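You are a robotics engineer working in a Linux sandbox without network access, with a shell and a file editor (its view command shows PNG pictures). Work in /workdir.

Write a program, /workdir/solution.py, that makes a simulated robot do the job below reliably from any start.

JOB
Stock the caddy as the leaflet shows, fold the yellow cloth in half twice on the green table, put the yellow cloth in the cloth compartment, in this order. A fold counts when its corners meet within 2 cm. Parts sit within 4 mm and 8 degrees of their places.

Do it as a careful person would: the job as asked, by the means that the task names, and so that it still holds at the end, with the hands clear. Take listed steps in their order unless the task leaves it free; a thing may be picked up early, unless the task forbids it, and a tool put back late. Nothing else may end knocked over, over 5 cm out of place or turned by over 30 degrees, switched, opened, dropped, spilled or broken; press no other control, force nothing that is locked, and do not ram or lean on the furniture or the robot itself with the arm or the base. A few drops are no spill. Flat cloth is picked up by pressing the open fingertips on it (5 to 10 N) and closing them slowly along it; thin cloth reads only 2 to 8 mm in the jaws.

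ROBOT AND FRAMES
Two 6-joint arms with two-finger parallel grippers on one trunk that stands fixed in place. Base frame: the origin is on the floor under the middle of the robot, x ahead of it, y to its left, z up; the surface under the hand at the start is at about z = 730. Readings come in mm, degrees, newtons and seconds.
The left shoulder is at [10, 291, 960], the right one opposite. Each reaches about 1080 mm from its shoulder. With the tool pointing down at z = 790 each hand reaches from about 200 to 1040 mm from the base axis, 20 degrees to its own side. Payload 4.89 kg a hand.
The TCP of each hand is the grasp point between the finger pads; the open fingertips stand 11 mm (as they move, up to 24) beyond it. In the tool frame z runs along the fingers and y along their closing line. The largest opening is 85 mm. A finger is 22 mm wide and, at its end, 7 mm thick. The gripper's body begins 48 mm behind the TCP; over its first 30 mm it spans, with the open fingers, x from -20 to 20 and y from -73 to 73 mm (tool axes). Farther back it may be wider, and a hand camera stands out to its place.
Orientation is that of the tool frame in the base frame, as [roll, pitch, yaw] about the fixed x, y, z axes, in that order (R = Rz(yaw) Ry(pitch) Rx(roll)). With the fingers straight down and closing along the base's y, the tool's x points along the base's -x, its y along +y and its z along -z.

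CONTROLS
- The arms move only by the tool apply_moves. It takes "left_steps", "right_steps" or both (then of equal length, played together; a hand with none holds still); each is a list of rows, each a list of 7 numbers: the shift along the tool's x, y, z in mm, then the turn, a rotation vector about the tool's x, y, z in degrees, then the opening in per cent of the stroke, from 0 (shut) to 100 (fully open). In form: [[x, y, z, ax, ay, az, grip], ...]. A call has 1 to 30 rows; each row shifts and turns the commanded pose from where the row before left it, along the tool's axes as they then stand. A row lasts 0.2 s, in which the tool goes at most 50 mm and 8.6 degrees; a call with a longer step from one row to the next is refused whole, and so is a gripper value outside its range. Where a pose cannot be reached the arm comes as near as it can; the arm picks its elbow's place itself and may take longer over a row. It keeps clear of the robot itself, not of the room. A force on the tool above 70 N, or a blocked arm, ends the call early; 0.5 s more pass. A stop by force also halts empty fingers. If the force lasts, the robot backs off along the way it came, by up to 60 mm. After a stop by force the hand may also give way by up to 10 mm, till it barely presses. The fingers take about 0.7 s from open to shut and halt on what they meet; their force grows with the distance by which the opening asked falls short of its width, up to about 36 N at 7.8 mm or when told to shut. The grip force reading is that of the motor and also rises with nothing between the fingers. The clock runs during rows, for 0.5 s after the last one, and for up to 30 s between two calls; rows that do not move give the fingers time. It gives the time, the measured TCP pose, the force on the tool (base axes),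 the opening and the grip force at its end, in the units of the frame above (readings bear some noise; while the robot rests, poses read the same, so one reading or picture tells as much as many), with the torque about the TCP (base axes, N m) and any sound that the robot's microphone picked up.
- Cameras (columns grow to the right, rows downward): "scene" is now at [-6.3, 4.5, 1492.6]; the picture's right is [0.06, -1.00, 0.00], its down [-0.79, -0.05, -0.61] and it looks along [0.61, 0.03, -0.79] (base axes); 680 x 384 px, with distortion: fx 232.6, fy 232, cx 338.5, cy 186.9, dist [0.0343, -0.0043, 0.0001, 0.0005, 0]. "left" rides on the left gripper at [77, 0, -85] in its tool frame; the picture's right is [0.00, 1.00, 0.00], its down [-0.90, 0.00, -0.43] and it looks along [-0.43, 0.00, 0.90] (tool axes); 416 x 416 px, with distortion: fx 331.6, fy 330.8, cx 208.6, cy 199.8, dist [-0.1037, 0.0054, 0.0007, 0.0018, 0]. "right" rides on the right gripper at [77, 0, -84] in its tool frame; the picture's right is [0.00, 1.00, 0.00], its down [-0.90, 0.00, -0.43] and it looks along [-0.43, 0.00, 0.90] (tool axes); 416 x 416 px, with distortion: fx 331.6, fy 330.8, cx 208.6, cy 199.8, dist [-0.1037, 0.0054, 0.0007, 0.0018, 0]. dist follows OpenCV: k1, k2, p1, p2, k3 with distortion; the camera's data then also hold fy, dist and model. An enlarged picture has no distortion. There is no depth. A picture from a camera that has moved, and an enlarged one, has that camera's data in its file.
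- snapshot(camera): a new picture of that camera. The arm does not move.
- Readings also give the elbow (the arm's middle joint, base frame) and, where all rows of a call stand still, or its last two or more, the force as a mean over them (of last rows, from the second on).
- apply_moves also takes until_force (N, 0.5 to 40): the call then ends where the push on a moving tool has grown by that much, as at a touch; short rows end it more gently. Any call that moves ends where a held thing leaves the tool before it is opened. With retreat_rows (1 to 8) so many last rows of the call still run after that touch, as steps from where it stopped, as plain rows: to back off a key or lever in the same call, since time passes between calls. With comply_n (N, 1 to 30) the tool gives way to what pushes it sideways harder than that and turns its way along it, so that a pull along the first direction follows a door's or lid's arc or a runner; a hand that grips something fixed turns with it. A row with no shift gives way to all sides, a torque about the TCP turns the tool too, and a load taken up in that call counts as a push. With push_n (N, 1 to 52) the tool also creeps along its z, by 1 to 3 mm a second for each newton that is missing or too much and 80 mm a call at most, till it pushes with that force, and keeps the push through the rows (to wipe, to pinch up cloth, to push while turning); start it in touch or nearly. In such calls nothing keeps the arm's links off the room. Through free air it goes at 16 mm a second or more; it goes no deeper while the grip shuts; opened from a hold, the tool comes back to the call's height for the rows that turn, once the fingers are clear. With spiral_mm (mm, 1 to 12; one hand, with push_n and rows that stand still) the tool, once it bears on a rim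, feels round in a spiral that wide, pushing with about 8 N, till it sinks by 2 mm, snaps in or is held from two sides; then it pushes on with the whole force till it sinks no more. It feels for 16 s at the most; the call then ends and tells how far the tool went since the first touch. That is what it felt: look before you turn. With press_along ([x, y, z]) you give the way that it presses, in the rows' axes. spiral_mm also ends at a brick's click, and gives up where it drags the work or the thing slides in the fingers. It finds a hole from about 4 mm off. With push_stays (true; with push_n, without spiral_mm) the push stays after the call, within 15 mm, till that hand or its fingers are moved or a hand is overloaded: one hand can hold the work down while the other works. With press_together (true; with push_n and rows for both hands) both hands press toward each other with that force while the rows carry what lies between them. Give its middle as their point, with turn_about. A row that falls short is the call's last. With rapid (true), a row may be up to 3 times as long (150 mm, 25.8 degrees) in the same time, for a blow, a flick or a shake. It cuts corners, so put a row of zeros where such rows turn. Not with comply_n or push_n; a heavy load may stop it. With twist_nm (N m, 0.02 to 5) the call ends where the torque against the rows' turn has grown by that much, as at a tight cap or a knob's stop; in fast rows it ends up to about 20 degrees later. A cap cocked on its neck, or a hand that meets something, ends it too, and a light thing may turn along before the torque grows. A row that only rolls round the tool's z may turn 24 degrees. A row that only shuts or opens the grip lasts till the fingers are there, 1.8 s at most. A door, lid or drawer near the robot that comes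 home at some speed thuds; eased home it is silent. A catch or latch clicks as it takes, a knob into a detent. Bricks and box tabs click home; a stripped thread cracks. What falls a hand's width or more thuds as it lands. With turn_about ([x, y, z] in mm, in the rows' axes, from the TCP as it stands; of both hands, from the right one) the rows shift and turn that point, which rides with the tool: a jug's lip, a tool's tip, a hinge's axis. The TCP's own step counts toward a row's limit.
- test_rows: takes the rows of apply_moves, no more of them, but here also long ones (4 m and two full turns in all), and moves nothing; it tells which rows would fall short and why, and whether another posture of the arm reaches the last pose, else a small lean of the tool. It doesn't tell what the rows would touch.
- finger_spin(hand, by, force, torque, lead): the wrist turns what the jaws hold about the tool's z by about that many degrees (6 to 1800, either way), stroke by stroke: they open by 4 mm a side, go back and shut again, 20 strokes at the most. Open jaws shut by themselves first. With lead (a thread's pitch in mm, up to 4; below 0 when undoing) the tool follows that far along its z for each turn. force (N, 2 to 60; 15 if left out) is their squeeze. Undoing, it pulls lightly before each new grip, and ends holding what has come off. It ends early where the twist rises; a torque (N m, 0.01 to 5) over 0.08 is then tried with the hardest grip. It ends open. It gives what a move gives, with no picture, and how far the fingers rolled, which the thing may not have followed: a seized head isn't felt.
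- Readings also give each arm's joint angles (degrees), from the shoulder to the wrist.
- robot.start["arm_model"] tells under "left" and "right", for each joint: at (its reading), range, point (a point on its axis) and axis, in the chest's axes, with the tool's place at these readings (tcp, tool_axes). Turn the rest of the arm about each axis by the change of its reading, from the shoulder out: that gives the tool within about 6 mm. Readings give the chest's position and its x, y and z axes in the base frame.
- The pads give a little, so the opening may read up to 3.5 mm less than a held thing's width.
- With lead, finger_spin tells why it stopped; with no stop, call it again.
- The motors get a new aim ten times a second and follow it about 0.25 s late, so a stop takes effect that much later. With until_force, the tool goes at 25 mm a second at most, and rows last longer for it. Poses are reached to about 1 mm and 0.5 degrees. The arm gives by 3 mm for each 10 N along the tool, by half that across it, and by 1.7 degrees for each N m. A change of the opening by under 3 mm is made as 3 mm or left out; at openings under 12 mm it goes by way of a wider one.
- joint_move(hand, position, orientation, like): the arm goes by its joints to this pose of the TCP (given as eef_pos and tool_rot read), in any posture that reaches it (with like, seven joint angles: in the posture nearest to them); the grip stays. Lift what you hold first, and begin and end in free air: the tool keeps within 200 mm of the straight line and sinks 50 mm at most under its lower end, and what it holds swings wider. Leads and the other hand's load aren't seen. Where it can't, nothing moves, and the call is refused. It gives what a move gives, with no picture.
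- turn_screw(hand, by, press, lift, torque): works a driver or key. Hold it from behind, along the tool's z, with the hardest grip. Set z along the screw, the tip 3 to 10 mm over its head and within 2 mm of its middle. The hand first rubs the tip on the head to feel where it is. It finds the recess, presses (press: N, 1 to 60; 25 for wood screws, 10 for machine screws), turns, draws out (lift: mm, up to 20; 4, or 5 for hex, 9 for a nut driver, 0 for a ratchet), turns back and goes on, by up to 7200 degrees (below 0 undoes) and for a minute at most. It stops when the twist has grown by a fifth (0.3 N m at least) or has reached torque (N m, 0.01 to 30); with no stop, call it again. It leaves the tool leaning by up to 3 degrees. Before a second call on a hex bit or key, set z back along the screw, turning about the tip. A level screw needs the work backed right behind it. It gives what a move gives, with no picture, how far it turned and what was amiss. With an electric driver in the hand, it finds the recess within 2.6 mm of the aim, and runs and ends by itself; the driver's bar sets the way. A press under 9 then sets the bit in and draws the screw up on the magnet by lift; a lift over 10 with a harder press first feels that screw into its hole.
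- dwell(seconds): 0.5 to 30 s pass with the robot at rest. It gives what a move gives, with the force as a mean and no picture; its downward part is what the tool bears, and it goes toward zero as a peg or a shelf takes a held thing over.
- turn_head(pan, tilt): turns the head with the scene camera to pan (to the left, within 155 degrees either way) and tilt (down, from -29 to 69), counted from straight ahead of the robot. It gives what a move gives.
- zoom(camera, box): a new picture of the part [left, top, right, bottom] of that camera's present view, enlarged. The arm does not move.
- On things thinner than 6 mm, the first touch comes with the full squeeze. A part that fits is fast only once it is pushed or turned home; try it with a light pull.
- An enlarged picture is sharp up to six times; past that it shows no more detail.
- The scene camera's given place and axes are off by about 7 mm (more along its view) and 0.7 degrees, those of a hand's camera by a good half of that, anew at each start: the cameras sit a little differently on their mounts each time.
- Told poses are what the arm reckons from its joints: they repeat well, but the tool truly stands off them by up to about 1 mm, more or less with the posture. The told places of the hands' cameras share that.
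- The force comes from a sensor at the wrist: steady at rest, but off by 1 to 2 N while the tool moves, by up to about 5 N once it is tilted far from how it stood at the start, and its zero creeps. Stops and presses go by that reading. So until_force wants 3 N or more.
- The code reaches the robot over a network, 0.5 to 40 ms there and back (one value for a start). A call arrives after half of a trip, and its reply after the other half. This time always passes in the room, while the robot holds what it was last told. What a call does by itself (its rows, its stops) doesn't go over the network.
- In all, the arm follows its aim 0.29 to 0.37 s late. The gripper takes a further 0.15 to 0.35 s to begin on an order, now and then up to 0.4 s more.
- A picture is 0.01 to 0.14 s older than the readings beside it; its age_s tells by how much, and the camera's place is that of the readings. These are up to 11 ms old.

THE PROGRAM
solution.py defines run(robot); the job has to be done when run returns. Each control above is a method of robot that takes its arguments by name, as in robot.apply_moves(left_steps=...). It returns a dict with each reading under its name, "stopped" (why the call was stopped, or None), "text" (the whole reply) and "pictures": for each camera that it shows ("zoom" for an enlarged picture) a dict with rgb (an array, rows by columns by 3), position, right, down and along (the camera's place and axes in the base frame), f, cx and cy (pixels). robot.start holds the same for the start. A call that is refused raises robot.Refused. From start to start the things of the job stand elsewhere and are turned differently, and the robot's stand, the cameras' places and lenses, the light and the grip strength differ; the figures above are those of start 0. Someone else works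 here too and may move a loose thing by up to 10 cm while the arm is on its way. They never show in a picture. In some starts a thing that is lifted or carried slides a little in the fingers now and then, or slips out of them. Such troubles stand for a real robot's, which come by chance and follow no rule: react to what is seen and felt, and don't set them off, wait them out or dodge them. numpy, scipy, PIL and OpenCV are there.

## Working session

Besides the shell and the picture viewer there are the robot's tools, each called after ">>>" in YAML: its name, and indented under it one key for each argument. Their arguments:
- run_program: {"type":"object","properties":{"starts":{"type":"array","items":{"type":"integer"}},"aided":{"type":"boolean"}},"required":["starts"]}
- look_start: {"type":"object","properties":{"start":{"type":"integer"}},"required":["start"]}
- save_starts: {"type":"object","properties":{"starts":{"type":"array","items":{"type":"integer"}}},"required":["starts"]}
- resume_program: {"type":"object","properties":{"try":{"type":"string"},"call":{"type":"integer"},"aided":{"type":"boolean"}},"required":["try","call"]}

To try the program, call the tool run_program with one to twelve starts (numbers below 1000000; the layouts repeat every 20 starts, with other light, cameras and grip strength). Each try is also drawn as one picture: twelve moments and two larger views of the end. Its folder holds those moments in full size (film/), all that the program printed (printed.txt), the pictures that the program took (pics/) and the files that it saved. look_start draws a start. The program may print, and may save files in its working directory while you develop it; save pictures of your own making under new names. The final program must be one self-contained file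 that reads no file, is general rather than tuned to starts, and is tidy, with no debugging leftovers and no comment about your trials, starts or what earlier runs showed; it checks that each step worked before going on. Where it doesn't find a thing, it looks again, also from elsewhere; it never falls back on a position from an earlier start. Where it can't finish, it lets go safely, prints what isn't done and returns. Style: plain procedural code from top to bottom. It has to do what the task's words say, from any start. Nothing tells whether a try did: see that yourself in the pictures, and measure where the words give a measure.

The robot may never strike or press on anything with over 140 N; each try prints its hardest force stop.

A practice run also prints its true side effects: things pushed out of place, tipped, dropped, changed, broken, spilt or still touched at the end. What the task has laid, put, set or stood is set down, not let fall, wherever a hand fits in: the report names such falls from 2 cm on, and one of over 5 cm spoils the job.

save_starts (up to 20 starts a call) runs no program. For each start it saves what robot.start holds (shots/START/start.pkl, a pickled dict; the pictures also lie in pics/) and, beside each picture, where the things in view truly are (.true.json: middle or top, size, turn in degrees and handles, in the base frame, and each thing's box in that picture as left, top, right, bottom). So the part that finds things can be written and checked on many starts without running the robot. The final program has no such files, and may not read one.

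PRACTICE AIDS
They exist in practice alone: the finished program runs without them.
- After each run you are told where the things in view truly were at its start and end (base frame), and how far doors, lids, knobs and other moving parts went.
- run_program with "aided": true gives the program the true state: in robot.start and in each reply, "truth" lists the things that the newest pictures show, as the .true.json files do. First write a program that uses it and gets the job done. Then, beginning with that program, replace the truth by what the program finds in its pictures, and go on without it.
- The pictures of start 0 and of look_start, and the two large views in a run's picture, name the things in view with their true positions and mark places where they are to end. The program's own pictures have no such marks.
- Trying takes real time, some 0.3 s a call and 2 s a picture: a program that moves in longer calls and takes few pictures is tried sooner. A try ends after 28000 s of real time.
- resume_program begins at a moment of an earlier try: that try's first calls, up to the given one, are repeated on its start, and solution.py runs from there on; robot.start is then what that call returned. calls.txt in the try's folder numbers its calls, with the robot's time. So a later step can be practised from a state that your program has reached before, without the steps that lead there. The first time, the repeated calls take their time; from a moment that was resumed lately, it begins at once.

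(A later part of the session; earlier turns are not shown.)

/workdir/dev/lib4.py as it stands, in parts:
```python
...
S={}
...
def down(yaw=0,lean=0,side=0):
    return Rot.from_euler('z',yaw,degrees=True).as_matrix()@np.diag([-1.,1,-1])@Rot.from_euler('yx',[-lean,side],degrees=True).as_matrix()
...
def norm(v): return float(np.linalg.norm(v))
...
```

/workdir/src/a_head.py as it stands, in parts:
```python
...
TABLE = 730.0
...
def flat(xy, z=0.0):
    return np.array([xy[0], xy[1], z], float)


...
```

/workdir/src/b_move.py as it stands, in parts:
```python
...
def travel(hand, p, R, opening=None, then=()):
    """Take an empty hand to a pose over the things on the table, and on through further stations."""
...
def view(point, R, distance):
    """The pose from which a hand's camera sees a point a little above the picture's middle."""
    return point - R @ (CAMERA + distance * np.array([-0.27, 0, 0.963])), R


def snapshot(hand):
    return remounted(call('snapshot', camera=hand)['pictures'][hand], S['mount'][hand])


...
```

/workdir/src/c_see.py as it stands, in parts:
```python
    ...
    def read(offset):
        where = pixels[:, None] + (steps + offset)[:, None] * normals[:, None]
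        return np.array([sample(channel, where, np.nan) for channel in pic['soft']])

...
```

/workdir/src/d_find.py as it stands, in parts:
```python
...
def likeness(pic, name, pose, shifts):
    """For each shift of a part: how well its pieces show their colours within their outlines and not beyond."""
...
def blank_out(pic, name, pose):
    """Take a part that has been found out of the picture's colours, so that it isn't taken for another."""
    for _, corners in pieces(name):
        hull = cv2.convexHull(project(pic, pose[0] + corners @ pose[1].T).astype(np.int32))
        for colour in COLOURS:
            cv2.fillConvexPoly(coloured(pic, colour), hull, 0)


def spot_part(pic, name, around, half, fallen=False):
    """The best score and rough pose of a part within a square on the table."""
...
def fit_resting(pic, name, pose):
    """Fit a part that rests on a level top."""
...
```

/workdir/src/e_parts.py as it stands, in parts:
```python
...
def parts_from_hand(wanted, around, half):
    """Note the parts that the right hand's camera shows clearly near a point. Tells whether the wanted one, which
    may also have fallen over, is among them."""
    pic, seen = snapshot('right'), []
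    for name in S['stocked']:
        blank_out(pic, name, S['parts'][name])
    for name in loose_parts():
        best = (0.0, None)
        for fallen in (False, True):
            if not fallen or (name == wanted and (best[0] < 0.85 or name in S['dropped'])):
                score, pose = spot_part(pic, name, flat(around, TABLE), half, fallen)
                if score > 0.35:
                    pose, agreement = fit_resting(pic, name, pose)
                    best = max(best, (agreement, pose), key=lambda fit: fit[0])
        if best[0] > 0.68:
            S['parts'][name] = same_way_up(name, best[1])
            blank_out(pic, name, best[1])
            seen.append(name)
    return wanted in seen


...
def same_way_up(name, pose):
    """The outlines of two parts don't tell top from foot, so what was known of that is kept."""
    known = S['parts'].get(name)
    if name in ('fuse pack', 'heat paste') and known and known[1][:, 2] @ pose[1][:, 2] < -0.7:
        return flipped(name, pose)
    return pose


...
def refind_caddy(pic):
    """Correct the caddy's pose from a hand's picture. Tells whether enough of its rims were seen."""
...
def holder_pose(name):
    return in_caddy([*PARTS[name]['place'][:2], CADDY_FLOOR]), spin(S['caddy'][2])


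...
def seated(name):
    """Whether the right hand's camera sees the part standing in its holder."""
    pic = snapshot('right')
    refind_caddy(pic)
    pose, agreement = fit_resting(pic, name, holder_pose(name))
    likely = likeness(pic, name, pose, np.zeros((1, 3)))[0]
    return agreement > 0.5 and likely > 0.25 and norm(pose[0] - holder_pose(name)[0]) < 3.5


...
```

View /tmp/a.png

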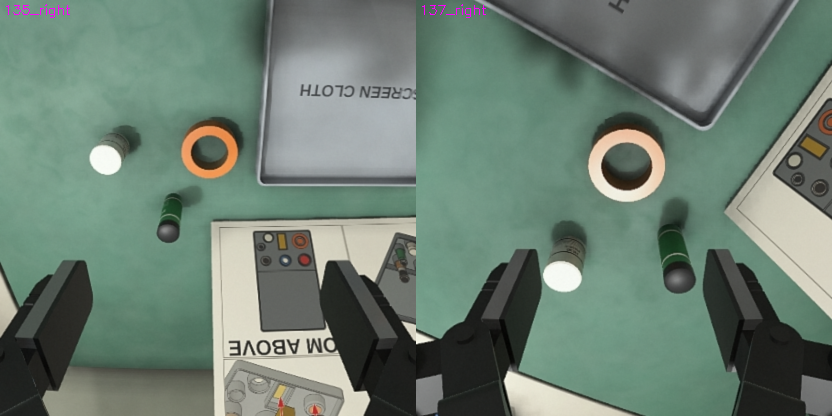

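```bash
cd /workdir; python3 - <<'E'
s=open('src/e_parts.py').read()
s=s.replace("""        best = (0.0, None)
        for fallen in (False, True):
            if not fallen or (name == wanted and (best[0] < 0.85 or name in S['dropped'])):
                score, pose = spot_part(pic, name, flat(around, TABLE), half, fallen)
                if score > 0.35:
                    pose, agreement = fit_resting(pic, name, pose)
                    best = max(best, (agreement, pose), key=lambda fit: fit[0])
        if best[0] > 0.68:
            S['parts'][name] = same_way_up(name, best[1])
            blank_out(pic, name, best[1])
            seen.append(name)
""","""        fits = [fit_resting(pic, name, S['parts'][name]) if name in S['parts'] else (None, 0.0)]
        for fallen in (False, True):
            if not fallen or (name == wanted and (max(fit[1] for fit in fits) < 0.85 or name in S['dropped'])):
                score, pose = spot_part(pic, name, flat(around, TABLE), half, fallen)
                if score > 0.35:
                    fits.append(fit_resting(pic, name, pose))
        pose, agreement = max(fits, key=lambda fit: fit[1])
        if agreement > 0.68:
            S['parts'][name] = same_way_up(name, pose)
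            blank_out(pic, name, pose)
            seen.append(name)
""")
s=s.replace('''    """Whether the right hand's camera sees the part standing in its holder."""
    pic = snapshot('right')
    refind_caddy(pic)
    pose, agreement = fit_resting(pic, name, holder_pose(name))
    likely = likeness(pic, name, pose, np.zeros((1, 3)))[0]
    return agreement > 0.5 and likely > 0.25 and norm(pose[0] - holder_pose(name)[0]) < 3.5
''','''    """Whether the right hand's camera sees the part standing in its holder, from where it is or from the side."""
    for yaw in (None, -50, 40):
        if yaw is not None:
            travel('right', *view(holder_pose(name)[0], down(yaw, 8), 270), 85)
        pic = snapshot('right')
        refind_caddy(pic)
        pose, agreement = fit_resting(pic, name, holder_pose(name))
        likely = likeness(pic, name, pose, np.zeros((1, 3)))[0]
        if agreement > 0.5 and likely > 0.25 and norm(pose[0] - holder_pose(name)[0]) < 3.5:
            return True
    return False
''')
open('src/e_parts.py','w').write(s)
E
cat dev/lib4.py dev/flat4.py
```

```text
import numpy as np, cv2, time, pickle
from scipy.spatial.transform import Rotation as Rot
S={}
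def print(*a):
    open('log.txt','a').write(' '.join(str(v) for v in a)+'\n')
HANDS=('left','right')
def unit(v):
    v=np.array(v,float); return v/np.linalg.norm(v)
def heading(v): return float(np.degrees(np.arctan2(v[1],v[0])))
def way(a): return np.array([np.cos(np.radians(a)),np.sin(np.radians(a))])
def wrap(a,per=360): return (a+per/2)%per-per/2
def begin(robot):
    S['robot']=robot; S['r']=robot.start; S['t0']=time.time()
    S['grip']={h:min(100,robot.start[h+'_width']/85*100) if robot.start[h+'_width']>12 else 0 for h in HANDS}
    S['cmd']={h:pose(h) for h in HANDS}
def call(name,**kw):
    r=getattr(S['robot'],name)(**kw)
    if 'left_eef_pos' in r: S['r']=r
    return r
def pose(h):
    r=S['r']; return np.array(r[h+'_eef_pos'],float),Rot.from_euler('xyz',r[h+'_tool_rot'],degrees=True).as_matrix()
def down(yaw=0,lean=0,side=0):
    return Rot.from_euler('z',yaw,degrees=True).as_matrix()@np.diag([-1.,1,-1])@Rot.from_euler('yx',[-lean,side],degrees=True).as_matrix()
def tip(d,a):
    "rotation that leans the fingers' direction toward horizontal d by a"
    d=unit(d); return Rot.from_rotvec(np.radians(a)*np.array([d[1],-d[0],0])).as_matrix()
def reach(h,p,R):
    s=1 if h=='left' else -1
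    W=np.array(p)-242*R[:,2]-[60,420*s,960]
    phi=np.arctan2(W[1],W[0])+s*np.arcsin(min(1,134/np.hypot(W[0],W[1])))
    n=np.array([-np.sin(phi),np.cos(phi),0]); a=unit(np.cross(R[:,2],n))
    v=W-100*a; v-=n*(v@n)
    q7=s*np.degrees(np.arctan2(-R[:,0]@np.cross(a,R[:,2]),-R[:,0]@a))
    return np.linalg.norm(v),q7
def move(left=None,right=None,step=45,turn=8,wait=0,**kw):
    ways={h:w for h,w in(('left',left),('right',right)) if w is not None}
    cur={h:S['cmd'][h] for h in ways}; rows={h:[] for h in ways}
    for k in range(len(next(iter(ways.values())))):
        n=1; seg={}
        for h,w in ways.items():
            p,R,g=(list(w[k])+[None,None])[:3]
            p0,R0=cur[h]; p=p0 if p is None else np.array(p,float); R=R0 if R is None else R
            rv=Rot.from_matrix(R0.T@R).as_rotvec()
            n=max(n,int(np.ceil(np.linalg.norm(p-p0)/step)),int(np.ceil(np.degrees(np.linalg.norm(rv))/turn)))
            seg[h]=(p0,R0,p,rv,g); cur[h]=(p,R)
            d,q=reach(h,p,R)
            if d>812 or abs(q)>170: print('REACH',h,p.round(),round(d),round(q))
        for h,(p0,R0,p,rv,g) in seg.items():
            g0=S['grip'][h]; g=g0 if g is None else g
            for i in range(n):
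                Ri=R0@Rot.from_rotvec(rv*i/n).as_matrix()
                rows[h].append([*map(float,Ri.T@(p-p0)/n),*map(float,np.degrees(rv)/n),float(g)])
            S['grip'][h]=g
    for h in rows: rows[h]+=[[0,0,0,0,0,0,float(S['grip'][h])]]*wait
    N=len(next(iter(rows.values())))
    for i in range(0,N,30):
        r=call('apply_moves',**{h+'_steps':v[i:i+30] for h,v in rows.items()},**kw)
        if r['stopped']: print('STOP',r['stopped'][:110]); break
    for h in ways:
        p,R=pose(h); e=np.linalg.norm(p-cur[h][0])
        if e>6 and not r['stopped'] and not kw: print('OFF',h,round(e,1),[l for l in r['text'].split('\n') if not l.startswith(('left','right','chest','head','time'))])
        S['cmd'][h]=pose(h) if r['stopped'] or 'push_n' in kw or e>6 else cur[h]
    return r
def go(h,p=None,R=None,g=None,**kw): return move(**{h:[(p,R,g)]},**kw)
def grip(hs,gs,**kw):
    hs=[hs] if isinstance(hs,str) else hs
    for h in hs: S['grip'][h]=gs[-1]
    r=call('apply_moves',**{h+'_steps':[[0,0,0,0,0,0,float(g)] for g in gs] for h in hs},**kw)
    if r['stopped']: print('STOP grip',r['stopped'][:110])
    if kw or r['stopped']:
        for h in hs: S['cmd'][h]=pose(h)
    return r
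def st(h,tag=''):
    r=S['r']; print(tag,'t',r['time'],'real',round(time.time()-S['t0']),h,r[h+'_eef_pos'],r[h+'_tool_rot'],'F',r[h+'_ft_force'],'w',r[h+'_width'],'gf',r[h+'_grasp_force'])
def proj(c,P):
    P=np.atleast_2d(np.array(P,float))-c['position']
    x=P@c['right']/(P@c['along']); y=P@c['down']/(P@c['along'])
    if 'dist' in c:
        k1,k2,p1,p2,k3=c['dist']; r2=x*x+y*y; f=1+k1*r2+k2*r2*r2
        x,y=x*f+2*p1*x*y+p2*(r2+2*x*x),y*f+p1*(r2+2*y*y)+2*p2*x*y
    return np.c_[c['f']*x+c['cx'],c.get('fy',c['f'])*y+c['cy']]
def zoom_at(P,size):
    c=S.get('scene') or S['robot'].start['pictures'].get('scene')
    if c is None: c=S['scene']=call('snapshot',camera='scene')['pictures']['scene']
    u=proj(c,P)[0]; hh=size/2*c['f']/((np.array(P)-c['position'])@c['along']); w=hh*680/384
    b=[max(0,u[0]-w),max(0,u[1]-hh),min(680,u[0]+w),min(384,u[1]+hh)]
    return call('zoom',camera='scene',box=[int(v) for v in b])
def truth(r,name):
    for t in r.get('truth') or []:
        if t['name']==name: S[name]=t; return t
def cloth(r,tag=''):
    t=truth(r,'yellow cloth')
    if t: print(tag,'cloth',t['centre'],t['own_corners'],t.get('lies_open'),{k:v for k,v in t.items() if k not in('name','centre','own_corners','lies_open','corners')})
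    return t
def rectify(c,o,n,z=732,res=1.):
    X,Y=np.meshgrid(o[0]+np.arange(n)*res,o[1]+np.arange(n)*res)
    u=proj(c,np.c_[X.ravel(),Y.ravel(),np.full(X.size,z)]).reshape(n,n,2).astype(np.float32)
    return cv2.remap(c['rgb'],u[...,0],u[...,1],cv2.INTER_LINEAR)

def yellow(rgb):
    r,g,b=cv2.GaussianBlur(rgb,(0,0),0.8).astype(float).transpose(2,0,1)
    return ((r>g*0.9)&(r-b>0.36*r)&(g>0.6*r)&(r>40)).astype(np.uint8)
def outline(c,mid):
    o=np.array(mid[:2])-300; im=rectify(c,o,600); m=yellow(im)
    cs,_=cv2.findContours(m,cv2.RETR_EXTERNAL,cv2.CHAIN_APPROX_NONE)
    k=max(cs,key=cv2.contourArea)
    return (k[:,0]+o).astype(float),im,o
def look(mid,tag):
    p=np.array([min(mid[0]+30,720),mid[1],1130.])
    ways={'left':[leaned('left',tips('left')[:2],300,upright(S['cmd']['left'][1])),(*leaned('left',p[:2],376,down(0,-12)),100)]}
    if S['cmd']['right'][0][1]>-350:
        move(right=[(S['cmd']['right'][0]+[-60,-60,max(0,1000-S['cmd']['right'][0][2])],),([480,-400,1030],down())],left=[(S['cmd']['left'][0]+[0,0,max(0,1000-S['cmd']['left'][0][2])],),(None,)])
    move(**ways,wait=1)
    r=call('snapshot',camera='left'); t=cloth(r,tag)
    k,im,o=outline(r['pictures']['left'],mid)
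    im=np.ascontiguousarray(im.transpose(1,0,2)[::-1,::-1,::-1])
    px=lambda q:(int(599-(q[1]-o[1])),int(599-(q[0]-o[0])))
    for q,_ in vertices(k): cv2.circle(im,px(q),3,(0,0,255),1)
    for i,q in enumerate(t['own_corners']): cv2.putText(im,str(i),(px(q)[0]-4,px(q)[1]+4),0,0.45,(255,0,0),1)
    S['n']=S.get('n',0)+1
    cv2.imwrite(f"top{S['n']:02d}_{tag}.png",im[70:530,40:560])
    print('area',round(area(k),3))
    return k,t
def area(k): return cv2.contourArea(k.astype(np.float32))/275**2
def inward(k,q,r=45):
    m=np.zeros((2*r+1,2*r+1),np.uint8); cv2.fillPoly(m,[np.round(k-q+r).astype(np.int32)],1)
    y,x=np.nonzero(m); v=np.c_[x,y]-r; v=v[np.hypot(*v.T)<r]
    if not len(v): return np.array([1.,0]),0
    return unit(v.mean(0)+1e-6),len(v)/(np.pi*r*r)*360
def vertices(k):
    "[(point, bluntness)]"
    P=cv2.approxPolyDP(k.astype(np.float32)[:,None],4,True)[:,0].astype(float); out=[]
    for q in sorted(P,key=lambda q:inward(k,q,40)[1]):
        d,a=inward(k,q,40)
        if a<155 and all(np.linalg.norm(q-o[0])>22 for o in out):
            near=k[np.linalg.norm(k-q,axis=1)<14]; q=near[np.argmin(near@d)]
            out.append((q,(max(0,inward(k,q,16)[1]-100)+max(0,inward(k,q,40)[1]-98))/20))
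    return out
def ext(w): return 11+np.sqrt(57.15**2-(w/2-4.9)**2)-43.9
def tcp(q,R,w,h=0):
    low=R[:,2]*ext(w)+R[:,0]*-11*np.sign(R[2,0])*(abs(R[2,0])>.05)
    return np.array([*q,731+h])-low
def Rz(a): return Rot.from_euler('z',a,degrees=True).as_matrix()
def norm(v): return float(np.linalg.norm(v))
SH={'left':np.array([60,420.]),'right':np.array([60,-420.])}
def leaned(h,q,z,R):
    for a in range(0,46,3):
        Ra=tip(np.array(q)-SH[h],a)@R; p=np.array([*q,730+z])-24*Ra[:,2]
        if reach(h,p,Ra)[0]<798: break
    return p,Ra
def tips(h):
    p,R=S['cmd'][h]; return p+24*R[:,2]
def clearance(p,R,w):
    B=np.array([[77,0,-95,34],[0,w/2+18,-50,22],[0,-w/2-18,-50,22],[0,0,-110,45],[0,0,-170,45],[0,0,-242,60],[0,w/2+4,10,11],[0,-w/2-4,10,11]])
    P=p+B[:,:3]@R.T; best=1e9
    for c,half,A in S['boxes']:
        d=abs((P-c)@A)-half; best=min(best,(np.linalg.norm(np.maximum(d,0),axis=1)+np.minimum(d.max(1),0)-B[:,3]).min())
    return min(best,(P[:4,2]-B[:4,3]).min()-730)
def pinch_pose(h,q,d,turn=0,to=None,w=44,slack=45):
    "(cost,R)"
    best=(99,None)
    for off in [o for o in(0,15,-15,30,-30,45,-45) if abs(o)<=slack]:
        for flip in(0,180):
            for lean in(0,12,-12,22,-22,32,-32):
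                yaw=wrap(heading(d)+off+flip); c=abs(off)/30+abs(lean)/25+abs(yaw)/400
                if c>=best[0]: continue
                R=down(yaw,lean); p=tcp(q,R,w); dist,q7=reach(h,p,R)
                if dist>800 or reach(h,p+[0,0,50],R)[0]>806 or abs(q7)>155 or clearance(p,R,w)<6: continue
                if to is not None:
                    q2=reach(h,*leaned(h,to,100,down(yaw+turn)))[1]
                    if abs(q2)>155 or abs(q2-q7)>160: continue
                best=(c,R)
    return best
def upright(R): return down(heading(R[:2,1])-90)
def pinch(g,w=44,f=6,tag='',pull=None):
    "g: hand -> (xy, R)"
    if any(norm(tips(h)[:2]-q)>40 for h,(q,R) in g.items()):
        move(**{h:[(*leaned(h,q,max(120,tips(h)[2]-880),R),w/.85),(tcp(q,R,w,50),R),(tcp(q,R,w,12),)] for h,(q,R) in g.items()},wait=1)
    else: move(**{h:[(tcp(q,R,w,12),R,w/.85)] for h,(q,R) in g.items()},wait=3)
    F0={h:S['r'][h+'_ft_force'][2] for h in g}
    move(**{h:[(tcp(q,R,w,-1),)] for h,(q,R) in g.items()},step=7,wait=1)
    for i in range(3):
        F={h:S['r'][h+'_ft_force'][2]-F0[h] for h in g}
        if all(abs(v-f)<2.5 for v in F.values()): break
        move(**{h:[(S['cmd'][h][0]+[0,0,np.clip((F[h]-f)/3.3,-4,8)],)] for h in g},wait=1)
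    t=S['r']['time']
    move(**{h:[(S['cmd'][h][0]+np.array([*(pull[h] if pull else (0,0)),0.8]),None,0),(None,)] for h in g})
    F2={h:S['r'][h+'_ft_force'][2]-F0[h] for h in g}; g1={h:S['r'][h+'_grasp_force'] for h in g}; t=S['r']['time']-t
    move(**{h:[(S['cmd'][h][0]+[0,0,12],)] for h in g})
    r=S['r']
    for h in g:
        print('PINCH',tag,h[0],'w0',w,'F',round(F[h]),round(F2[h]),'w',r[h+'_width'],'gf',round(g1[h]),round(r[h+'_grasp_force']),'dt',round(t,1))
        if 0.9<r[h+'_width']<5 and r[h+'_grasp_force']<18:
            r=grip(h,[3,0,0]); print('PINCH   reshut',r[h+'_width'],r[h+'_grasp_force'])
    return {h:r[h+'_width']>0.9 for h in g}
def grab(spec,tag,w=44,pull=None):
    "spec: hand -> (point, inward dir, R)"
    todo=dict(spec); got={}
    for n in range(3):
        g={h:(q+d*3*n,R) for h,(q,d,R) in todo.items()}
        ok=pinch(g,w+5*n,tag=f'{tag}{n}',pull=pull if n==0 else None)
        for h in g:
            if ok[h]: got[h]=g[h]; del todo[h]
        if not todo: break
    return got
def letgo(hs,w=40):
    move(**{h:[(None,None,w/.85)] for h in hs},wait=1)
    move(**{h:[leaned(h,tips(h)[:2],max(120,tips(h)[2]-730),upright(S['cmd'][h][1]))] for h in hs})
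def rel(tag,size=380):
    P=np.mean([tips(h) for h in HANDS if S['r'][h+'_width']<15] or [tips('left')],0)
    t=truth(zoom_at([P[0]-40,P[1],(P[2]+730)/2],size),'yellow cloth')
    if t: print(tag,'tips',[tips(h).round().astype(int).tolist() for h in HANDS],'corners',np.array(t['own_corners']).astype(int).tolist())
    return t
def kite(k,A):
    d,_=inward(k,A,30); q=A+d*22; x=S['front']+200; y=S['wall']
    best=min(((pinch_pose('left',q,d,t,(x,y+70))[0]+abs(wrap(heading(d)+t-90))/100,t) for t in(0,45,-45,90,-90)))
    turn=best[1]; c,R=pinch_pose('left',q,d,turn,(x,y+70))
    if R is None: return None
    g=grab({'left':(q,d,R)},'kite',w=38)
    if not g: letgo(['left']); return None
    R1=Rz(turn)@upright(R)
    move(left=[leaned('left',q,200,upright(R)),leaned('left',(x,y+580),390,R1)],wait=1)
    rel('kitehang',520)
    move(left=[leaned('left',(x,y+480),345,R1),leaned('left',(x,y+130),30,R1),leaned('left',(x,y+75),10,R1)],step=35)
    letgo(['left'])
    return np.array([x,y+55])
def span_path(D,mid,z,yaws,head=90):
    return {h:leaned(h,np.array(mid)+s*way(head)*D/2,z,down(yaws[h]+head-90)) for h,s in zip(HANDS,(1,-1))}
def carry(*ps,**kw): return move(**{h:[p[h] for p in ps] for h in HANDS},**kw)
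def plan_edge(k,a,b,exact=False):
    "a for the left hand, b for the right"
    v=unit(a-b); head=wrap(heading(v)-80)+80
    if not -12<head<165: return None
    u=np.array([-v[1],v[0]]); s=-1
    if (k.mean(0)-a)@u>0: u=-u; s=1
    spec={}; cost=abs(head-80)/120
    for h,q,e in(('left',a,1),('right',b,-1)):
        d=unit(-u-e*v) if exact else inward(k,q)[0]; q=q+d*(28 if exact else 24)
        c,R=pinch_pose(h,q,d,90-head,(S['front']+180,S['wall']+187+e*115),slack=15 if exact else 45)
        if R is None: return None
        spec[h]=(q,d,R); cost+=c
    return cost,spec,head,s
def take_edge(plan,tag,x,z,w):
    _,spec,head,s=plan; v=way(head)
    g=grab(spec,tag,pull={'left':-v*10,'right':v*10},w=w)
    if len(g)<2: letgo(HANDS); return None
    if tag=='fold': rel('pinched',330)
    a,b=g['left'][0],g['right'][0]; D=norm(a-b)-14; m=(a+b)/2
    yaws={h:heading(g[h][1][:2,1])-90+90-head for h in HANDS}; e=np.array([x,S['wall']+187])
    n=int(abs(head-90)/30)+1
    carry(span_path(D,m,110,yaws,head),*[span_path(D,m+(e-m)*f,110+(z-110)*min(1,1.5*f),yaws,head+(90-head)*f) for f in np.arange(1,n+1)/n])
    return D,yaws,e[1]
def taut(D):
    pl,pr=S['cmd']['left'][0],S['cmd']['right'][0]; e=max(10,(320-D)/2)
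    move(left=[(pl+[0,e,0],)],right=[(pr-[0,e,0],)],step=4,until_force=3)
    S['cmd']={h:pose(h) for h in HANDS}; D=tips('left')[1]-tips('right')[1]; print('span',round(D),S['r']['left_width'],S['r']['right_width'])
    return D-5
def farthest(): return min(S['front']+355,60+np.sqrt(1005**2-(S['wall']+72+420)**2))
def stretch(plan):
    s=plan[3]; x0,x1=(S['front']+5,farthest()-15) if s>0 else (farthest()+10,S['front']+45)
    r=take_edge(plan,'edge',x0,275,38)
    if r is None: return []
    D,yaws,y=r; D=taut(D); print('D',round(r[0]),round(D),'dir',s); rel('hang',420)
    P=lambda x,z:span_path(D,(x,y),z,yaws)
    carry(P(x0+s*25,245),P(x0+s*85,205),P(x1-s*30,22),P(x1,8),step=30)
    held=[tips(h)[:2] for h in HANDS]
    letgo(HANDS)
    return held
def edges(k,held,A):
    V=vertices(k); out=[]; p=lambda v:max(0,v)
    if A is not None:
        A=min((q for q,c in V),key=lambda q:norm(q-A)); C=max((q for q,c in V),key=lambda q:norm(q-A))
    for i,(a,ca) in enumerate(V):
        for j,(b,cb) in enumerate(V):
            L=norm(a-b)
            if L<180 or L>335: continue
            e=(b-a)/L; o=(k-a)@[-e[1],e[0]]; o*=np.sign(o.mean())
            c=ca+cb+p(264-L)/30+p(L-282)/25+p(-o.min()-10)/12
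            if A is not None:
                if a is not A and b is not A: c+=3
                else: c-=ca if a is A else cb; c+=2*(L>290 and (a is C or b is C))
            c+=[0,.5,3][sum(any(norm(q-h)<45 for h in held) for q in(a,b))]
            if c<9:
                pl=plan_edge(k,a,b)
                if pl: out.append((c+pl[0],pl,a,b))
    return sorted(out,key=lambda e:e[0])
def square(k):
    V=[q for q,c in vertices(k) if c<1.2]
    if len(V)<4 or area(k)<.83: return None
    V=np.array(sorted(V,key=lambda q:-norm(q-k.mean(0)))[:4]); V=V[np.argsort([wrap(heading(q-k.mean(0))) for q in V])]
    L=np.linalg.norm(V-np.roll(V,1,0),axis=1); print('sides',L.round())
    return V if L.min()>245 and L.max()<292 else None
def flatten(mid):
    held=[]; A=None; best=0; stale=0
    for n in range(8):
        k,t=look(mid,f's{n}'); mid=[S['front']+190,S['wall']+200]
        V=square(k)
        if V is not None: return k,V
        E=edges(k,held,A); print('best',[(round(e[0],1),e[2],e[3]) for e in E[:3]])
        if E and E[0][0]<(8 if A is not None or area(k)>.5 else 3):
            held=stretch(E[0][1]); A=None
        else:
            A=min(vertices(k),key=lambda v:v[1]-norm(v[0]-k.mean(0))/40+3*any(norm(v[0]-p)<45 for p in held+[A] if p is not None))[0]
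            A=kite(k,A); held=[]
    return None,None
def gaps(t):
    O=np.array(t['own_corners']); return [int(np.linalg.norm(O[i]-O[j])) for i in range(4) for j in range(i)]
def snap(h,tag):
    r=call('snapshot',camera=h); cv2.imwrite(f'cam_{tag}_{h}.png',r['pictures'][h]['rgb'][...,::-1]); return r
def fold1(k,V):
    plan=plan_edge(k,V[3],V[0],True)
    if plan is None: print('no plan'); return
    x0=S['front']+10; r=take_edge(plan,'fold',x0,265,44)
    if r is None: return
    D,yaws,y=r; D=taut(D); P=lambda x,z:span_path(D,(x,y),z,yaws)
    carry(P(x0+25,240),P(x0+90,195),P(x0+200,110),P(x0+260,90),step=28)
    t=rel('half',330)
    carry(P(x0+200,85),P(x0+150,55),step=25,wait=1)
    for h in HANDS: t=truth(snap(h,'before1'),'yellow cloth') or t
    rel('before',330)
    O=np.array(t['own_corners']); O=O[np.argsort(O[:,2])[:2],:2]; b,a=O[np.argsort(O[:,1])]; head=heading(a-b); e=(a+b)/2+way(head-90)*19
    carry(span_path(D,e+[25,0],28,yaws,head),span_path(D,e,6,yaws,head),step=20,wait=1)
    for h in HANDS: snap(h,'held1')
    rel('held',330)
    letgo(HANDS)
    return True
def fold2(k):
    box=cv2.boxPoints(cv2.minAreaRect(k.astype(np.float32))).astype(float)
    i=np.argsort(box[:,1]); a=box[i[:2]].mean(0); b=box[i[2:]].mean(0); u=unit(a-b); v=np.array([-u[1],u[0]])
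    R=down(heading(v)); g=grab({'left':(a-u*29,-u,R)},'fold2_')
    if not g: return
    snap('left','pinched2'); rel('pinched2',330)
    x,y=S['front']+170,S['wall']+70; P=lambda yy,z,xx=x,R=down():leaned('left',(xx,yy),z,R)
    move(left=[leaned('left',g['left'][0],100,R),P(y,250)],wait=2)
    rel('hang2',400)
    move(left=[P(y+25,220),P(y+90,180),P(y+200,100),P(y+260,85)],step=28)
    rel('half2',330)
    move(left=[P(y+200,80),P(y+150,55)],step=25,wait=1); t=truth(snap('left','before2'),'yellow cloth'); rel('before2',330)
    O=np.array(t['own_corners']); O=O[np.argsort(O[:,1])[:2],:2].mean(0)
    move(left=[P(O[1]+33,28,O[0]+68),P(O[1]+8,8,O[0]+68)],step=20,wait=1)
    snap('left','held2'); rel('held2',330); letgo(['left'])
    return True
def stow(k):
    box=cv2.boxPoints(cv2.minAreaRect(k.astype(np.float32))).astype(float)
    i=np.argsort(box[:,1]); a=box[i[:2]].mean(0); b=box[i[2:]].mean(0); u=unit(a-b); v=np.array([-u[1],u[0]])
    R=down(heading(v)); g=grab({'left':(a-u*33-v*12,-u,R)},'stow_',w=50)
    if not g: return
    cx,cy=S['caddy']; x=cx+66-12; P=lambda yy,z:leaned('left',(x,yy),z,down())
    move(left=[leaned('left',g['left'][0],180,R),P(cy+75,180)],wait=2); rel('hang3',300)
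    move(left=[P(cy+72,118),P(cy+50,95),P(cy-40,32),P(cy-60,20)],step=20); rel('held3',300)
    letgo(['left'],28)
def run(robot):
    begin(robot)
    c=cloth(robot.start); cad=truth(robot.start,'grey caddy')['centre']
    S['caddy']=cad[:2]; S['front']=cad[0]-195; S['wall']=cad[1]+93
    I=np.eye(3); S['boxes']=[(np.array([*cad[:2],744]),np.array([155,93,14]),I),(np.array([cad[0]-50,cad[1],785]),np.array([20,80,48]),I),
      (np.array([cad[0]+194+48+10,cad[1]+120,862]),np.array([10,210,141]),Rot.from_euler('y',20,degrees=True).as_matrix())]
    k,V=flatten(c['centre']); W=[S['front']+170,S['wall']+200]
    if k is None: return
    print('FLAT',S['r']['time'],gaps(S['yellow cloth']))
    if not fold1(k,V): return
    k,t=look(W,'fold1'); print('FOLD1',gaps(t))
    if not fold2(k): return
    k,t=look(W,'fold2'); print('FOLD2',gaps(t))
    stow(k)
    k,t=look([cad[0]+66,cad[1]+40],'stow'); print('STOW',gaps(t))
```

```bash
cd /workdir; cat dev/m4.py dev/m6.py dev/m7.py dev/m8.py
```

```text
def links(h,p,R):
    "points along the arm from the elbow to the gripper's body"
    s=1 if h=='left' else -1; base=np.array([60,420.*s,960])
    W=np.array(p)-242*R[:,2]; d=W-base
    phi=np.arctan2(d[1],d[0])+s*np.arcsin(min(1,134/np.hypot(d[0],d[1])))
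    n=np.array([-np.sin(phi),np.cos(phi),0]); W2=W-100*unit(np.cross(R[:,2],n)); W1=W2+s*127*n
    v=W1-base; v-=n*(v@n); L=min(norm(v),816); e=unit(v); a=(L*L+425**2-392**2)/(2*L)
    E=base-s*7*n+a*e+np.sqrt(max(0,425**2-a*a))*np.cross(e,n)
    P=[E,W1,W2,W,p-100*R[:,2]]
    return np.vstack([np.linspace(a,b,int(norm(b-a)/25)+2) for a,b in zip(P,P[1:])]),P
def apart(l,r):
    A,B=links('left',*l)[0],links('right',*r)[0]
    return np.linalg.norm(A[:,None]-B,axis=2).min()
def contact(R,w):
    "the lowest point of the fingertips, in tool axes"
    return np.array([-11*np.sign(R[2,0])*(abs(R[2,0])>.05),0,ext(w)])
def at(h,q,z,R,c):
    for a in range(0,46,3):
        Ra=tip(np.array(q)-SH[h],a)@R; p=np.array([*q,730+z])-Ra@c
        if reach(h,p,Ra)[0]<798: break
    return p,Ra
def press(hs,f):
    F0={h:S['r'][h+'_ft_force'][2] for h in hs}; F={h:0 for h in hs}
    for i in range(5):
        move(**{h:[(S['cmd'][h][0]-[0,0,(6 if i==0 else 3) if F[h]<1 else np.clip((f-F[h])/3.3,-6,4)],)] for h in hs},wait=1)
        F={h:S['r'][h+'_ft_force'][2]-F0[h] for h in hs}
        if all(abs(v-f)<max(1.5,f/4) for v in F.values()): break
    return F0,F
def slide(hs,w0,widths,shift):
    p={h:S['cmd'][h][0] for h in hs}; e=widths[-1]
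    return move(**{h:[(p[h]+np.array([*shift[h],0])*(w-w0)/(e-w0)-S['cmd'][h][1][:,2]*(ext(w)-ext(w0))*.7,None,w/.85) for w in widths] for h in hs})
def pinch_pair(g,w,f,pull,tag):
    move(**{h:[(*at(h,q,max(130,tips(h)[2]-880),R,contact(R,w)),w/.85),at(h,q,50,R,contact(R,w)),at(h,q,6,R,contact(R,w))] for h,(q,R) in g.items()},wait=2)
    t=S['r']['time']; F0,F=press(list(g),f)
    r=slide(list(g),w,[*np.arange(w-5,11,-5),0,0],pull)
    move(**{h:[(S['cmd'][h][0]+[0,0,14],)] for h in g})
    for h in g: print('PINCH',tag,h[0],'w0',w,'F',round(F[h]),round(r[h+'_ft_force'][2]-F0[h]),'z',r[h+'_eef_pos'][2],'w',r[h+'_width'],S['r'][h+'_width'],'gf',S['r'][h+'_grasp_force'],'dt',round(r['time']-t,1))
def unpinch(hs,w,push,f=4):
    t=S['r']['time']; F0,F=press(hs,f); r=slide(hs,0,[*np.arange(14,w,6),w,w],push)
    print('UNPINCH',[(round(F[h]),round(r[h+'_ft_force'][2]-F0[h])) for h in hs],round(r['time']-t,1))
    move(**{h:[(S['cmd'][h][0]+[0,0,25],),(S['cmd'][h][0]+[0,0,120],)] for h in hs})
def pair(G,mid,z,head,D=None):
    P={h:at(h,np.array(mid)+s*way(head)*(D or G['D'])/2,z,Rz(head)@G[h],contact(G[h],0)) for h,s in zip(HANDS,(1,-1))}
    a=apart(P['left'],P['right'])
    if a<135: print('CLOSE',round(a),mid,z,head)
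    return P
def take(a,b,inner,dep,w,f,lean,flips,tag):
    "inner: +1 if the cloth lies to the right of the line from b to a"
    v=unit(a-b); head=heading(v); u=inner*np.array([v[1],-v[0]]); e=dep*.707; pull=w*.22; G={'D':norm(a-b)-2*e-2*pull}; g={}
    for h,q,s in(('left',a,1),('right',b,-1)):
        d=unit(u-s*v); R=tip(d,lean)@down(heading(d)+flips[h]); g[h]=(q+d*dep,R); G[h]=Rz(-head)@R
        print(h,'reach',np.round(reach(h,tcp(g[h][0],R,w),R)),'clear',round(clearance(tcp(g[h][0],R,w),R,w)))
    pinch_pair(g,w,f,{'left':-v*pull,'right':v*pull},tag); rel(tag,330)
    G.update(e=e,pull=pull,w=w,head=head,mid=(a+b)/2+u*e,inner=inner); return G
def hang_fold(G,start,head,tr,tag):
    u=way(head-90)*G['inner']; P=lambda s,z:pair(G,start+u*s,z,head)
    carry(pair(G,G['mid'],110,G['head']),P(0,262),wait=1)
    carry(P(25,238),P(90,195),P(200,110),P(250,90),step=28)
    carry(P(200,85),P(150,55),step=25,wait=1)
    t=rel('before'+tag,330); O=corners(t)[tr,:2]
    if tag=='1': b,a=O[np.argsort(O[:,1])]; head=heading(a-b); m=(a+b)/2+way(head-90)*G['inner']*G['e']
    else: m=O.mean(0)+u*G['e']+way(head)*(G['D']/2+G['e']+G['pull'])
    carry(pair(G,m+u*25,28,head),pair(G,m,7,head),step=20,wait=2)
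    rel('held'+tag,330); v=way(head)*G['pull']
    unpinch(HANDS,G['w'],{'left':v,'right':-v})
def run(robot):
    setup(robot); W=[600,140]
    k,t=look(W,'flat'); O=corners(t); i=np.argsort(O[:,0]); b,a=O[i[:2]][np.argsort(O[i[:2],1])][:,:2]
    G=take(a,b,1,28,44,6,0,{'left':0,'right':0},'pinch1'); G['D']=272-2*G['e']-2*G['pull']-3
    hang_fold(G,np.array([S['front']+10,S['wall']+215]),90,i[2:],'1')
    k,t=look(W,'fold1'); print('FOLD1',gaps(t)); b,a,_,_=extremes(k)
    G=take(a,b,-1,28,40,8,24,{'left':180,'right':0},'pinch2')
    hang_fold(G,np.array([S['front']+150,S['wall']+70]),0,np.argsort(corners(t)[:,1])[2:],'2')
    k,t=look(W,'fold2'); print('FOLD2',gaps(t)); b,a,_,_=extremes(k)
    G=take(a,b,-1,30,42,10,24,{'left':180,'right':0},'pinch3')
    cx,cy=S['caddy']; P=lambda x,z:pair(G,(x,cy),z,90)
    carry(pair(G,G['mid'],250,G['head']),pair(G,(cx+66,cy+170),250,30),pair(G,(cx+66,cy+90),250,60),P(cx+66,250),P(cx+5,150),wait=1); rel('hang3',300)
    carry(P(cx+3,118),P(cx+25,95),P(cx+100,30),P(cx+116,16),step=20); rel('held3',300)
    move(**{h:[(None,None,30)] for h in HANDS},wait=2); shift([0,0,200])
    k,t=look([cx+66,cy+40],'stow'); print('STOW',gaps(t))
def shift(*offs,**kw): return move(**{h:[(S['cmd'][h][0]+o,) for o in offs] for h in HANDS},**kw)
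def tipzoom(h,tag):
    r=call('zoom',camera=h,box=[108,130,308,330]); cv2.imwrite(f'cam_{tag}_{h}.png',r['pictures']['zoom']['rgb'][...,::-1]); return r
def slide(hs,w0,widths,shift):
    p={h:S['cmd'][h][0] for h in hs}; e=widths[-1]
    return move(**{h:[(p[h]+np.array([*shift[h],0])*(w-w0)/(e-w0)-S['cmd'][h][1][:,2]*(ext(w)-ext(w0))*.9,None,w/.85) for w in widths] for h in hs})
def plow(g,w,fw,tag,f=6):
    "g: hand -> (contact point, d, R)"
    move(**{h:[(*at(h,q,max(130,tips(h)[2]-880),R,contact(R,w)),w/.85),at(h,q,50,R,contact(R,w)),at(h,q,6,R,contact(R,w))] for h,(q,d,R) in g.items()},wait=2)
    t=S['r']['time']; F0,F=press(list(g),f)
    r=slide(list(g),w,[*np.arange(w-6,11,-6),0,0],{h:g[h][1]*fw for h in g})
    for h in g:
        print('PLOW',tag,h[0],'F',round(F[h]),round(r[h+'_ft_force'][2]-F0[h]),'z',r[h+'_eef_pos'][2],'w',r[h+'_width'],'gf',r[h+'_grasp_force'],'dt',round(r['time']-t,1))
        if r[h+'_grasp_force']<18: r2=grip(h,[3,0,0]); print('  reshut',r2[h+'_width'],r2[h+'_grasp_force'])
    move(**{h:[(S['cmd'][h][0]+[0,0,5],)] for h in g})
def take(a,b,inner,dep,w,fw,lean,flips,tag,both):
    v=unit(a-b); head=heading(v); u=inner*np.array([v[1],-v[0]]); e=(dep+fw)*.707; G={'D':norm(a-b)-2*e}; g={}
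    for h,q,s in(('right',b,-1),('left',a,1)):
        d=unit(u-s*v); R=tip(d,lean[h])@down(heading(d)+flips[h]); g[h]=(q+d*dep,d,R); G[h]=Rz(-head)@R
    if both: plow(g,w,fw,tag)
    else:
        for h in g: plow({h:g[h]},w,fw,tag)
    shift([0,0,30])
    for h in HANDS: r=tipzoom(h,tag)
    rel(tag,330)
    G.update(e=e,fw=fw,w=w,head=head,mid=(a+b)/2+u*e,inner=inner); return G
def hang_fold(G,start,head,tr,tag,both):
    u=way(head-90)*G['inner']; P=lambda s,z:pair(G,start+u*s,z,head)
    carry(pair(G,G['mid'],110,G['head']),P(0,262),wait=1)
    carry(P(25,238),P(90,195),P(200,110),P(250,90),step=28)
    carry(P(200,85),P(150,55),step=25,wait=1)
    t=rel('before'+tag,330); O=corners(t)[tr,:2]
    if tag=='1': b,a=O[np.argsort(O[:,1])]; head=heading(a-b); m=(a+b)/2+way(head-90)*G['inner']*G['e']*.85
    else: m=O.mean(0)+u*G['e']*.85+way(head)*(G['D']/2+G['e'])
    carry(pair(G,m+u*25,28,head),pair(G,m,8,head),step=20,wait=2)
    rel('held'+tag,330); v=way(head); u=way(head-90)*G['inner']; out={'left':unit(v-u)*G['fw'],'right':unit(-v-u)*G['fw']}
    if both: unpinch(HANDS,50,out)
    else:
        unpinch(['left'],50,out); go('left',S['cmd']['left'][0]+[40,100,0]); unpinch(['right'],50,out)
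def run(robot):
    setup(robot); W=[600,140]
    k,t=look(W,'flat'); O=corners(t); i=np.argsort(O[:,0]); b,a=O[i[:2]][np.argsort(O[i[:2],1])][:,:2]
    G=take(a,b,1,22,76,12,{'left':0,'right':0},{'left':0,'right':0},'pinch1',True); G['D']=272-2*G['e']-3
    hang_fold(G,np.array([S['front']+10,S['wall']+215]),90,i[2:],'1',True)
    k,t=look(W,'fold1'); print('FOLD1',gaps(t)); b,a,_,_=extremes(k)
    G=take(a,b,-1,22,76,12,{'left':22,'right':8},{'left':180,'right':0},'pinch2',False)
    hang_fold(G,np.array([S['front']+150,S['wall']+70]),0,np.argsort(corners(t)[:,1])[2:],'2',False)
    k,t=look(W,'fold2'); print('FOLD2',gaps(t)); b,a,_,_=extremes(k)
    G=take(a,b,-1,24,82,12,{'left':22,'right':8},{'left':180,'right':0},'pinch3',False)
    cx,cy=S['caddy']; P=lambda x,z:pair(G,(x,cy),z,90)
    carry(pair(G,G['mid'],250,G['head']),pair(G,(cx+66,cy+170),250,30),pair(G,(cx+66,cy+90),250,60),P(cx+66,250),P(cx+5,150),wait=1); rel('hang3',300)
    carry(P(cx+3,118),P(cx+25,95),P(cx+100,30),P(cx+116,16),step=20); rel('held3',300)
    move(**{h:[(None,None,30)] for h in HANDS},wait=2); shift([0,0,200])
    k,t=look([cx+66,cy+40],'stow'); print('STOW',gaps(t))
def tipzoom(h,tag):
    r=call('zoom',camera=h,box=[58,60,358,360]); return r
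def slide(hs,w0,widths,shift):
    p={h:S['cmd'][h][0] for h in hs}; e=widths[-1]
    return move(**{h:[(p[h]+np.array([*shift[h],0])*(w-w0)/(e-w0)-S['cmd'][h][1][:,2]*(ext(w)-ext(w0))*.85,None,w/.85) for w in widths] for h in hs})
def ridge(g,w,tag,f=6,high=130):
    "g: hand -> (contact point, R)"
    move(**{h:[(*at(h,q,high,R,contact(R,w)),w/.85),at(h,q,min(45,high),R,contact(R,w)),at(h,q,6,R,contact(R,w))] for h,(q,R) in g.items()},wait=2)
    t=S['r']['time']; F0,F=press(list(g),f)
    r=slide(list(g),w,[*np.arange(w-5,11,-5),0,0],{h:(0,0) for h in g})
    for h in g:
        print('RIDGE',tag,h[0],'F',round(F[h]),round(r[h+'_ft_force'][2]-F0[h]),'z',r[h+'_eef_pos'][2],'w',r[h+'_width'],'gf',r[h+'_grasp_force'],'dt',round(r['time']-t,1))
def lay(P,start,u,L,tag,lean=40):
    "P(xy,z,tilt matrix) -> poses"
    T=lambda a:tip(-u,a)
    go_=lambda *ps,**kw:move(**{h:[p[h] for p in ps] for h in ps[0]},**kw)
    go_(P(start,L+25,T(0)),wait=2); rel('hang'+tag,330)
    go_(P(start,L-3,T(0)),P(start+u*45,L-22,T(0)),P(start+u*(L+10),38,T(lean*.6)),P(start+u*(L+45),12,T(lean)),step=18,wait=1)
    rel('held'+tag,330); hs=list(P(start,0,T(0)))
    move(**{h:[(S['cmd'][h][0]+[0,0,4],None,16),(None,),(None,),(S['cmd'][h][0]+[*(u*(150-L)),24],),(S['cmd'][h][0]+[*(u*(150-L)),120],)] for h in hs},step=20)
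def rel(tag,size=380):
    P=np.mean([tips(h) for h in HANDS if S['r'][h+'_width']<15] or [tips('left')],0) if '1' in tag else tips('left')
    t=truth(zoom_at([P[0]-20,P[1],(P[2]+730)/2],size),'yellow cloth')
    if t: print(tag,'tips',tips('left').round().astype(int).tolist(),'corners',np.array(t['own_corners']).astype(int).tolist())
    return t
def run(robot):
    setup(robot); W=[600,140]
    k,t=look(W,'flat'); O=corners(t)[:,:2]; a,b=O[2]+unit(O[3]-O[2])*138,O[1]+unit(O[0]-O[1])*136; v=unit(a-b); head=heading(v)
    ridge({'left':(a-v*16,down(head-180)),'right':(b+v*16,down(head))},44,'1'); D=246
    P=lambda q,z,T:{h:at(h,q+[0,s*D/2],z,T@down(-90*s),contact(down(),0)) for h,s in zip(HANDS,(1,-1))}
    carry(P((a+b)/2,150,np.eye(3)))
    lay(P,np.array([S['front']+45,S['wall']+200]),np.array([1.,0]),114,'1')
    k,t=look(W,'fold1'); print('FOLD1',gaps(t)); nr,fr,nl,fl=extremes(k); a,b=(fr+fl)/2,(nr+nl)/2
    v=unit(nl+fl-nr-fr); u=np.array([v[1],-v[0]]); R=down(heading(u)); wd=(a-b)@u; print(nr,fr,nl,fl); q=b+u*58
    ridge({'left':(q,R)},80,'2a',8); tipzoom('left',''); rel('2a',330)
    move(left=[(S['cmd']['left'][0]+[0,0,8],None,10),(None,None,60),(None,)]); tipzoom('left','')
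    ridge({'left':(q,R)},52,'2b',8,high=8); tipzoom('left',''); rel('2b',330)
    go('left',S['cmd']['left'][0]+[0,0,50]); rel('up2',330)
    P=lambda q,z,T:{'left':at('left',q,z,T@down(),contact(down(),0))}
    go('left',*P(q,125,np.eye(3))['left'])
    lay(P,np.array([S['front']+120,S['wall']+120]),np.array([0,1.]),80,'2')
    k,t=look(W,'fold2'); print('FOLD2',gaps(t))
    c=min(extremes(k),key=lambda e:norm(e-corners(t)[:,:2].mean(0))); d=inward(k,c)[0]; R=down(heading(d))
    plow({'left':(c+d*25,d,R)},84,10,'3'); tipzoom('left','')
    cx,cy=S['caddy']; u=unit([-1,-1]); e=np.array([cx+66,cy])+u*78; R=down(45); P=lambda s,z:at('left',e-u*s,z,R,contact(R,0))
    move(left=[(S['cmd']['left'][0]+[*(d*60),110],),(S['cmd']['left'][0]+[*(d*90),215],),P(150,215)],wait=2); rel('hang3',330)
    move(left=[P(150,178),P(120,150),P(25,40),P(0,14)],step=20); rel('held3',300)
    go('left',None,None,25,wait=2); go('left',S['cmd']['left'][0]+[0,0,150])
    k,t=look([cx+66,cy+40],'stow'); print('STOW',gaps(t))
def iron(g,w,f):
    "g: hand -> (point, R, shift)"
    move(**{h:[(*at(h,q,max(70,tips(h)[2]-800),R,contact(R,0)),0),at(h,q,8,R,contact(R,0))] for h,(q,R,s) in g.items()},wait=2)
    F0,F=press(list(g),f); r=slide(list(g),0,[*np.arange(14,w,8),w,w],{h:g[h][2] for h in g})
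    print('IRON',[(round(F[h]),round(r[h+'_ft_force'][2]-F0[h])) for h in g])
    move(**{h:[(S['cmd'][h][0]+[0,0,70],)] for h in g})
def sides(t):
    O=corners(t); print('SIDES',np.linalg.norm(O-np.roll(O,-1,0),axis=1).round(),'diag',round(norm(O[0]-O[2])),round(norm(O[1]-O[3])),'z',O[:,2]); return O[:,:2]
def Rn(h,d):
    return min((down(wrap(heading(d)+f)) for f in(0,180)),key=lambda R:abs(reach(h,[600,140,760],R)[1]))
def run(robot):
    setup(robot); W=[600,140]
    k,t=look(W,'flat'); O=sides(t); m=O.mean(0); d=[unit(m-q) for q in O]
    g={h:(O[i]+d[i]*24,Rn(h,d[i])) for h,i in(('left',2),('right',1))}
    g['right']=(g['right'][0],tip(d[1],-14)@g['right'][1])
    pinch(g,38); letgo(HANDS)
    k,t=look(W,'hurt'); O=sides(t)
    for pairs in((('left',3),('right',0)),(('left',2),),(('left',1),)):
        if len(pairs)==1 and pairs[0][1]==2: go('right',[480,-300,1000])
        iron({h:(O[i]+d[i]*52,Rn(h,way(heading(d[i])+90)),-d[i]*38) for h,i in pairs},76,6)
    k,t=look(W,'A'); O=sides(t)
    for pairs in((('left',3),('right',0)),(('left',2),),(('left',1),)):
        if len(pairs)==1 and pairs[0][1]==2: go('right',[480,-300,1000])
        iron({h:(O[i]+d[i]*36,Rn(h,d[i]),d[i]*0) for h,i in pairs},66,6)
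    k,t=look(W,'B'); O=sides(t)
```

```bash
cd /workdir; cat seq.py; python3 seq.py 009 160 0 1 2 3 4 7 11 13; ls /tmp/*.png | head -20
```

```text
import sys,glob,cv2,numpy as np
run=sys.argv[1]; H=int(sys.argv[2]); rows=[]
for s in sys.argv[3:]:
    ims=[]
    for f in sorted(glob.glob(f'runs/{run}_start{s}/top*.png')):
        im=cv2.imread(f); im=cv2.resize(im,(H*im.shape[1]//im.shape[0],H),interpolation=cv2.INTER_AREA); cv2.putText(im,s+' '+f.split('top')[-1][:-4],(2,12),0,.45,(255,255,255),1); ims.append(im)
    if ims: rows.append(np.hstack(ims))
W=max(r.shape[1] for r in rows)
cv2.imwrite('pics/m.png',np.vstack([np.pad(r,((0,0),(0,W-r.shape[1]),(0,0))) for r in rows]))
/tmp/a.png
```

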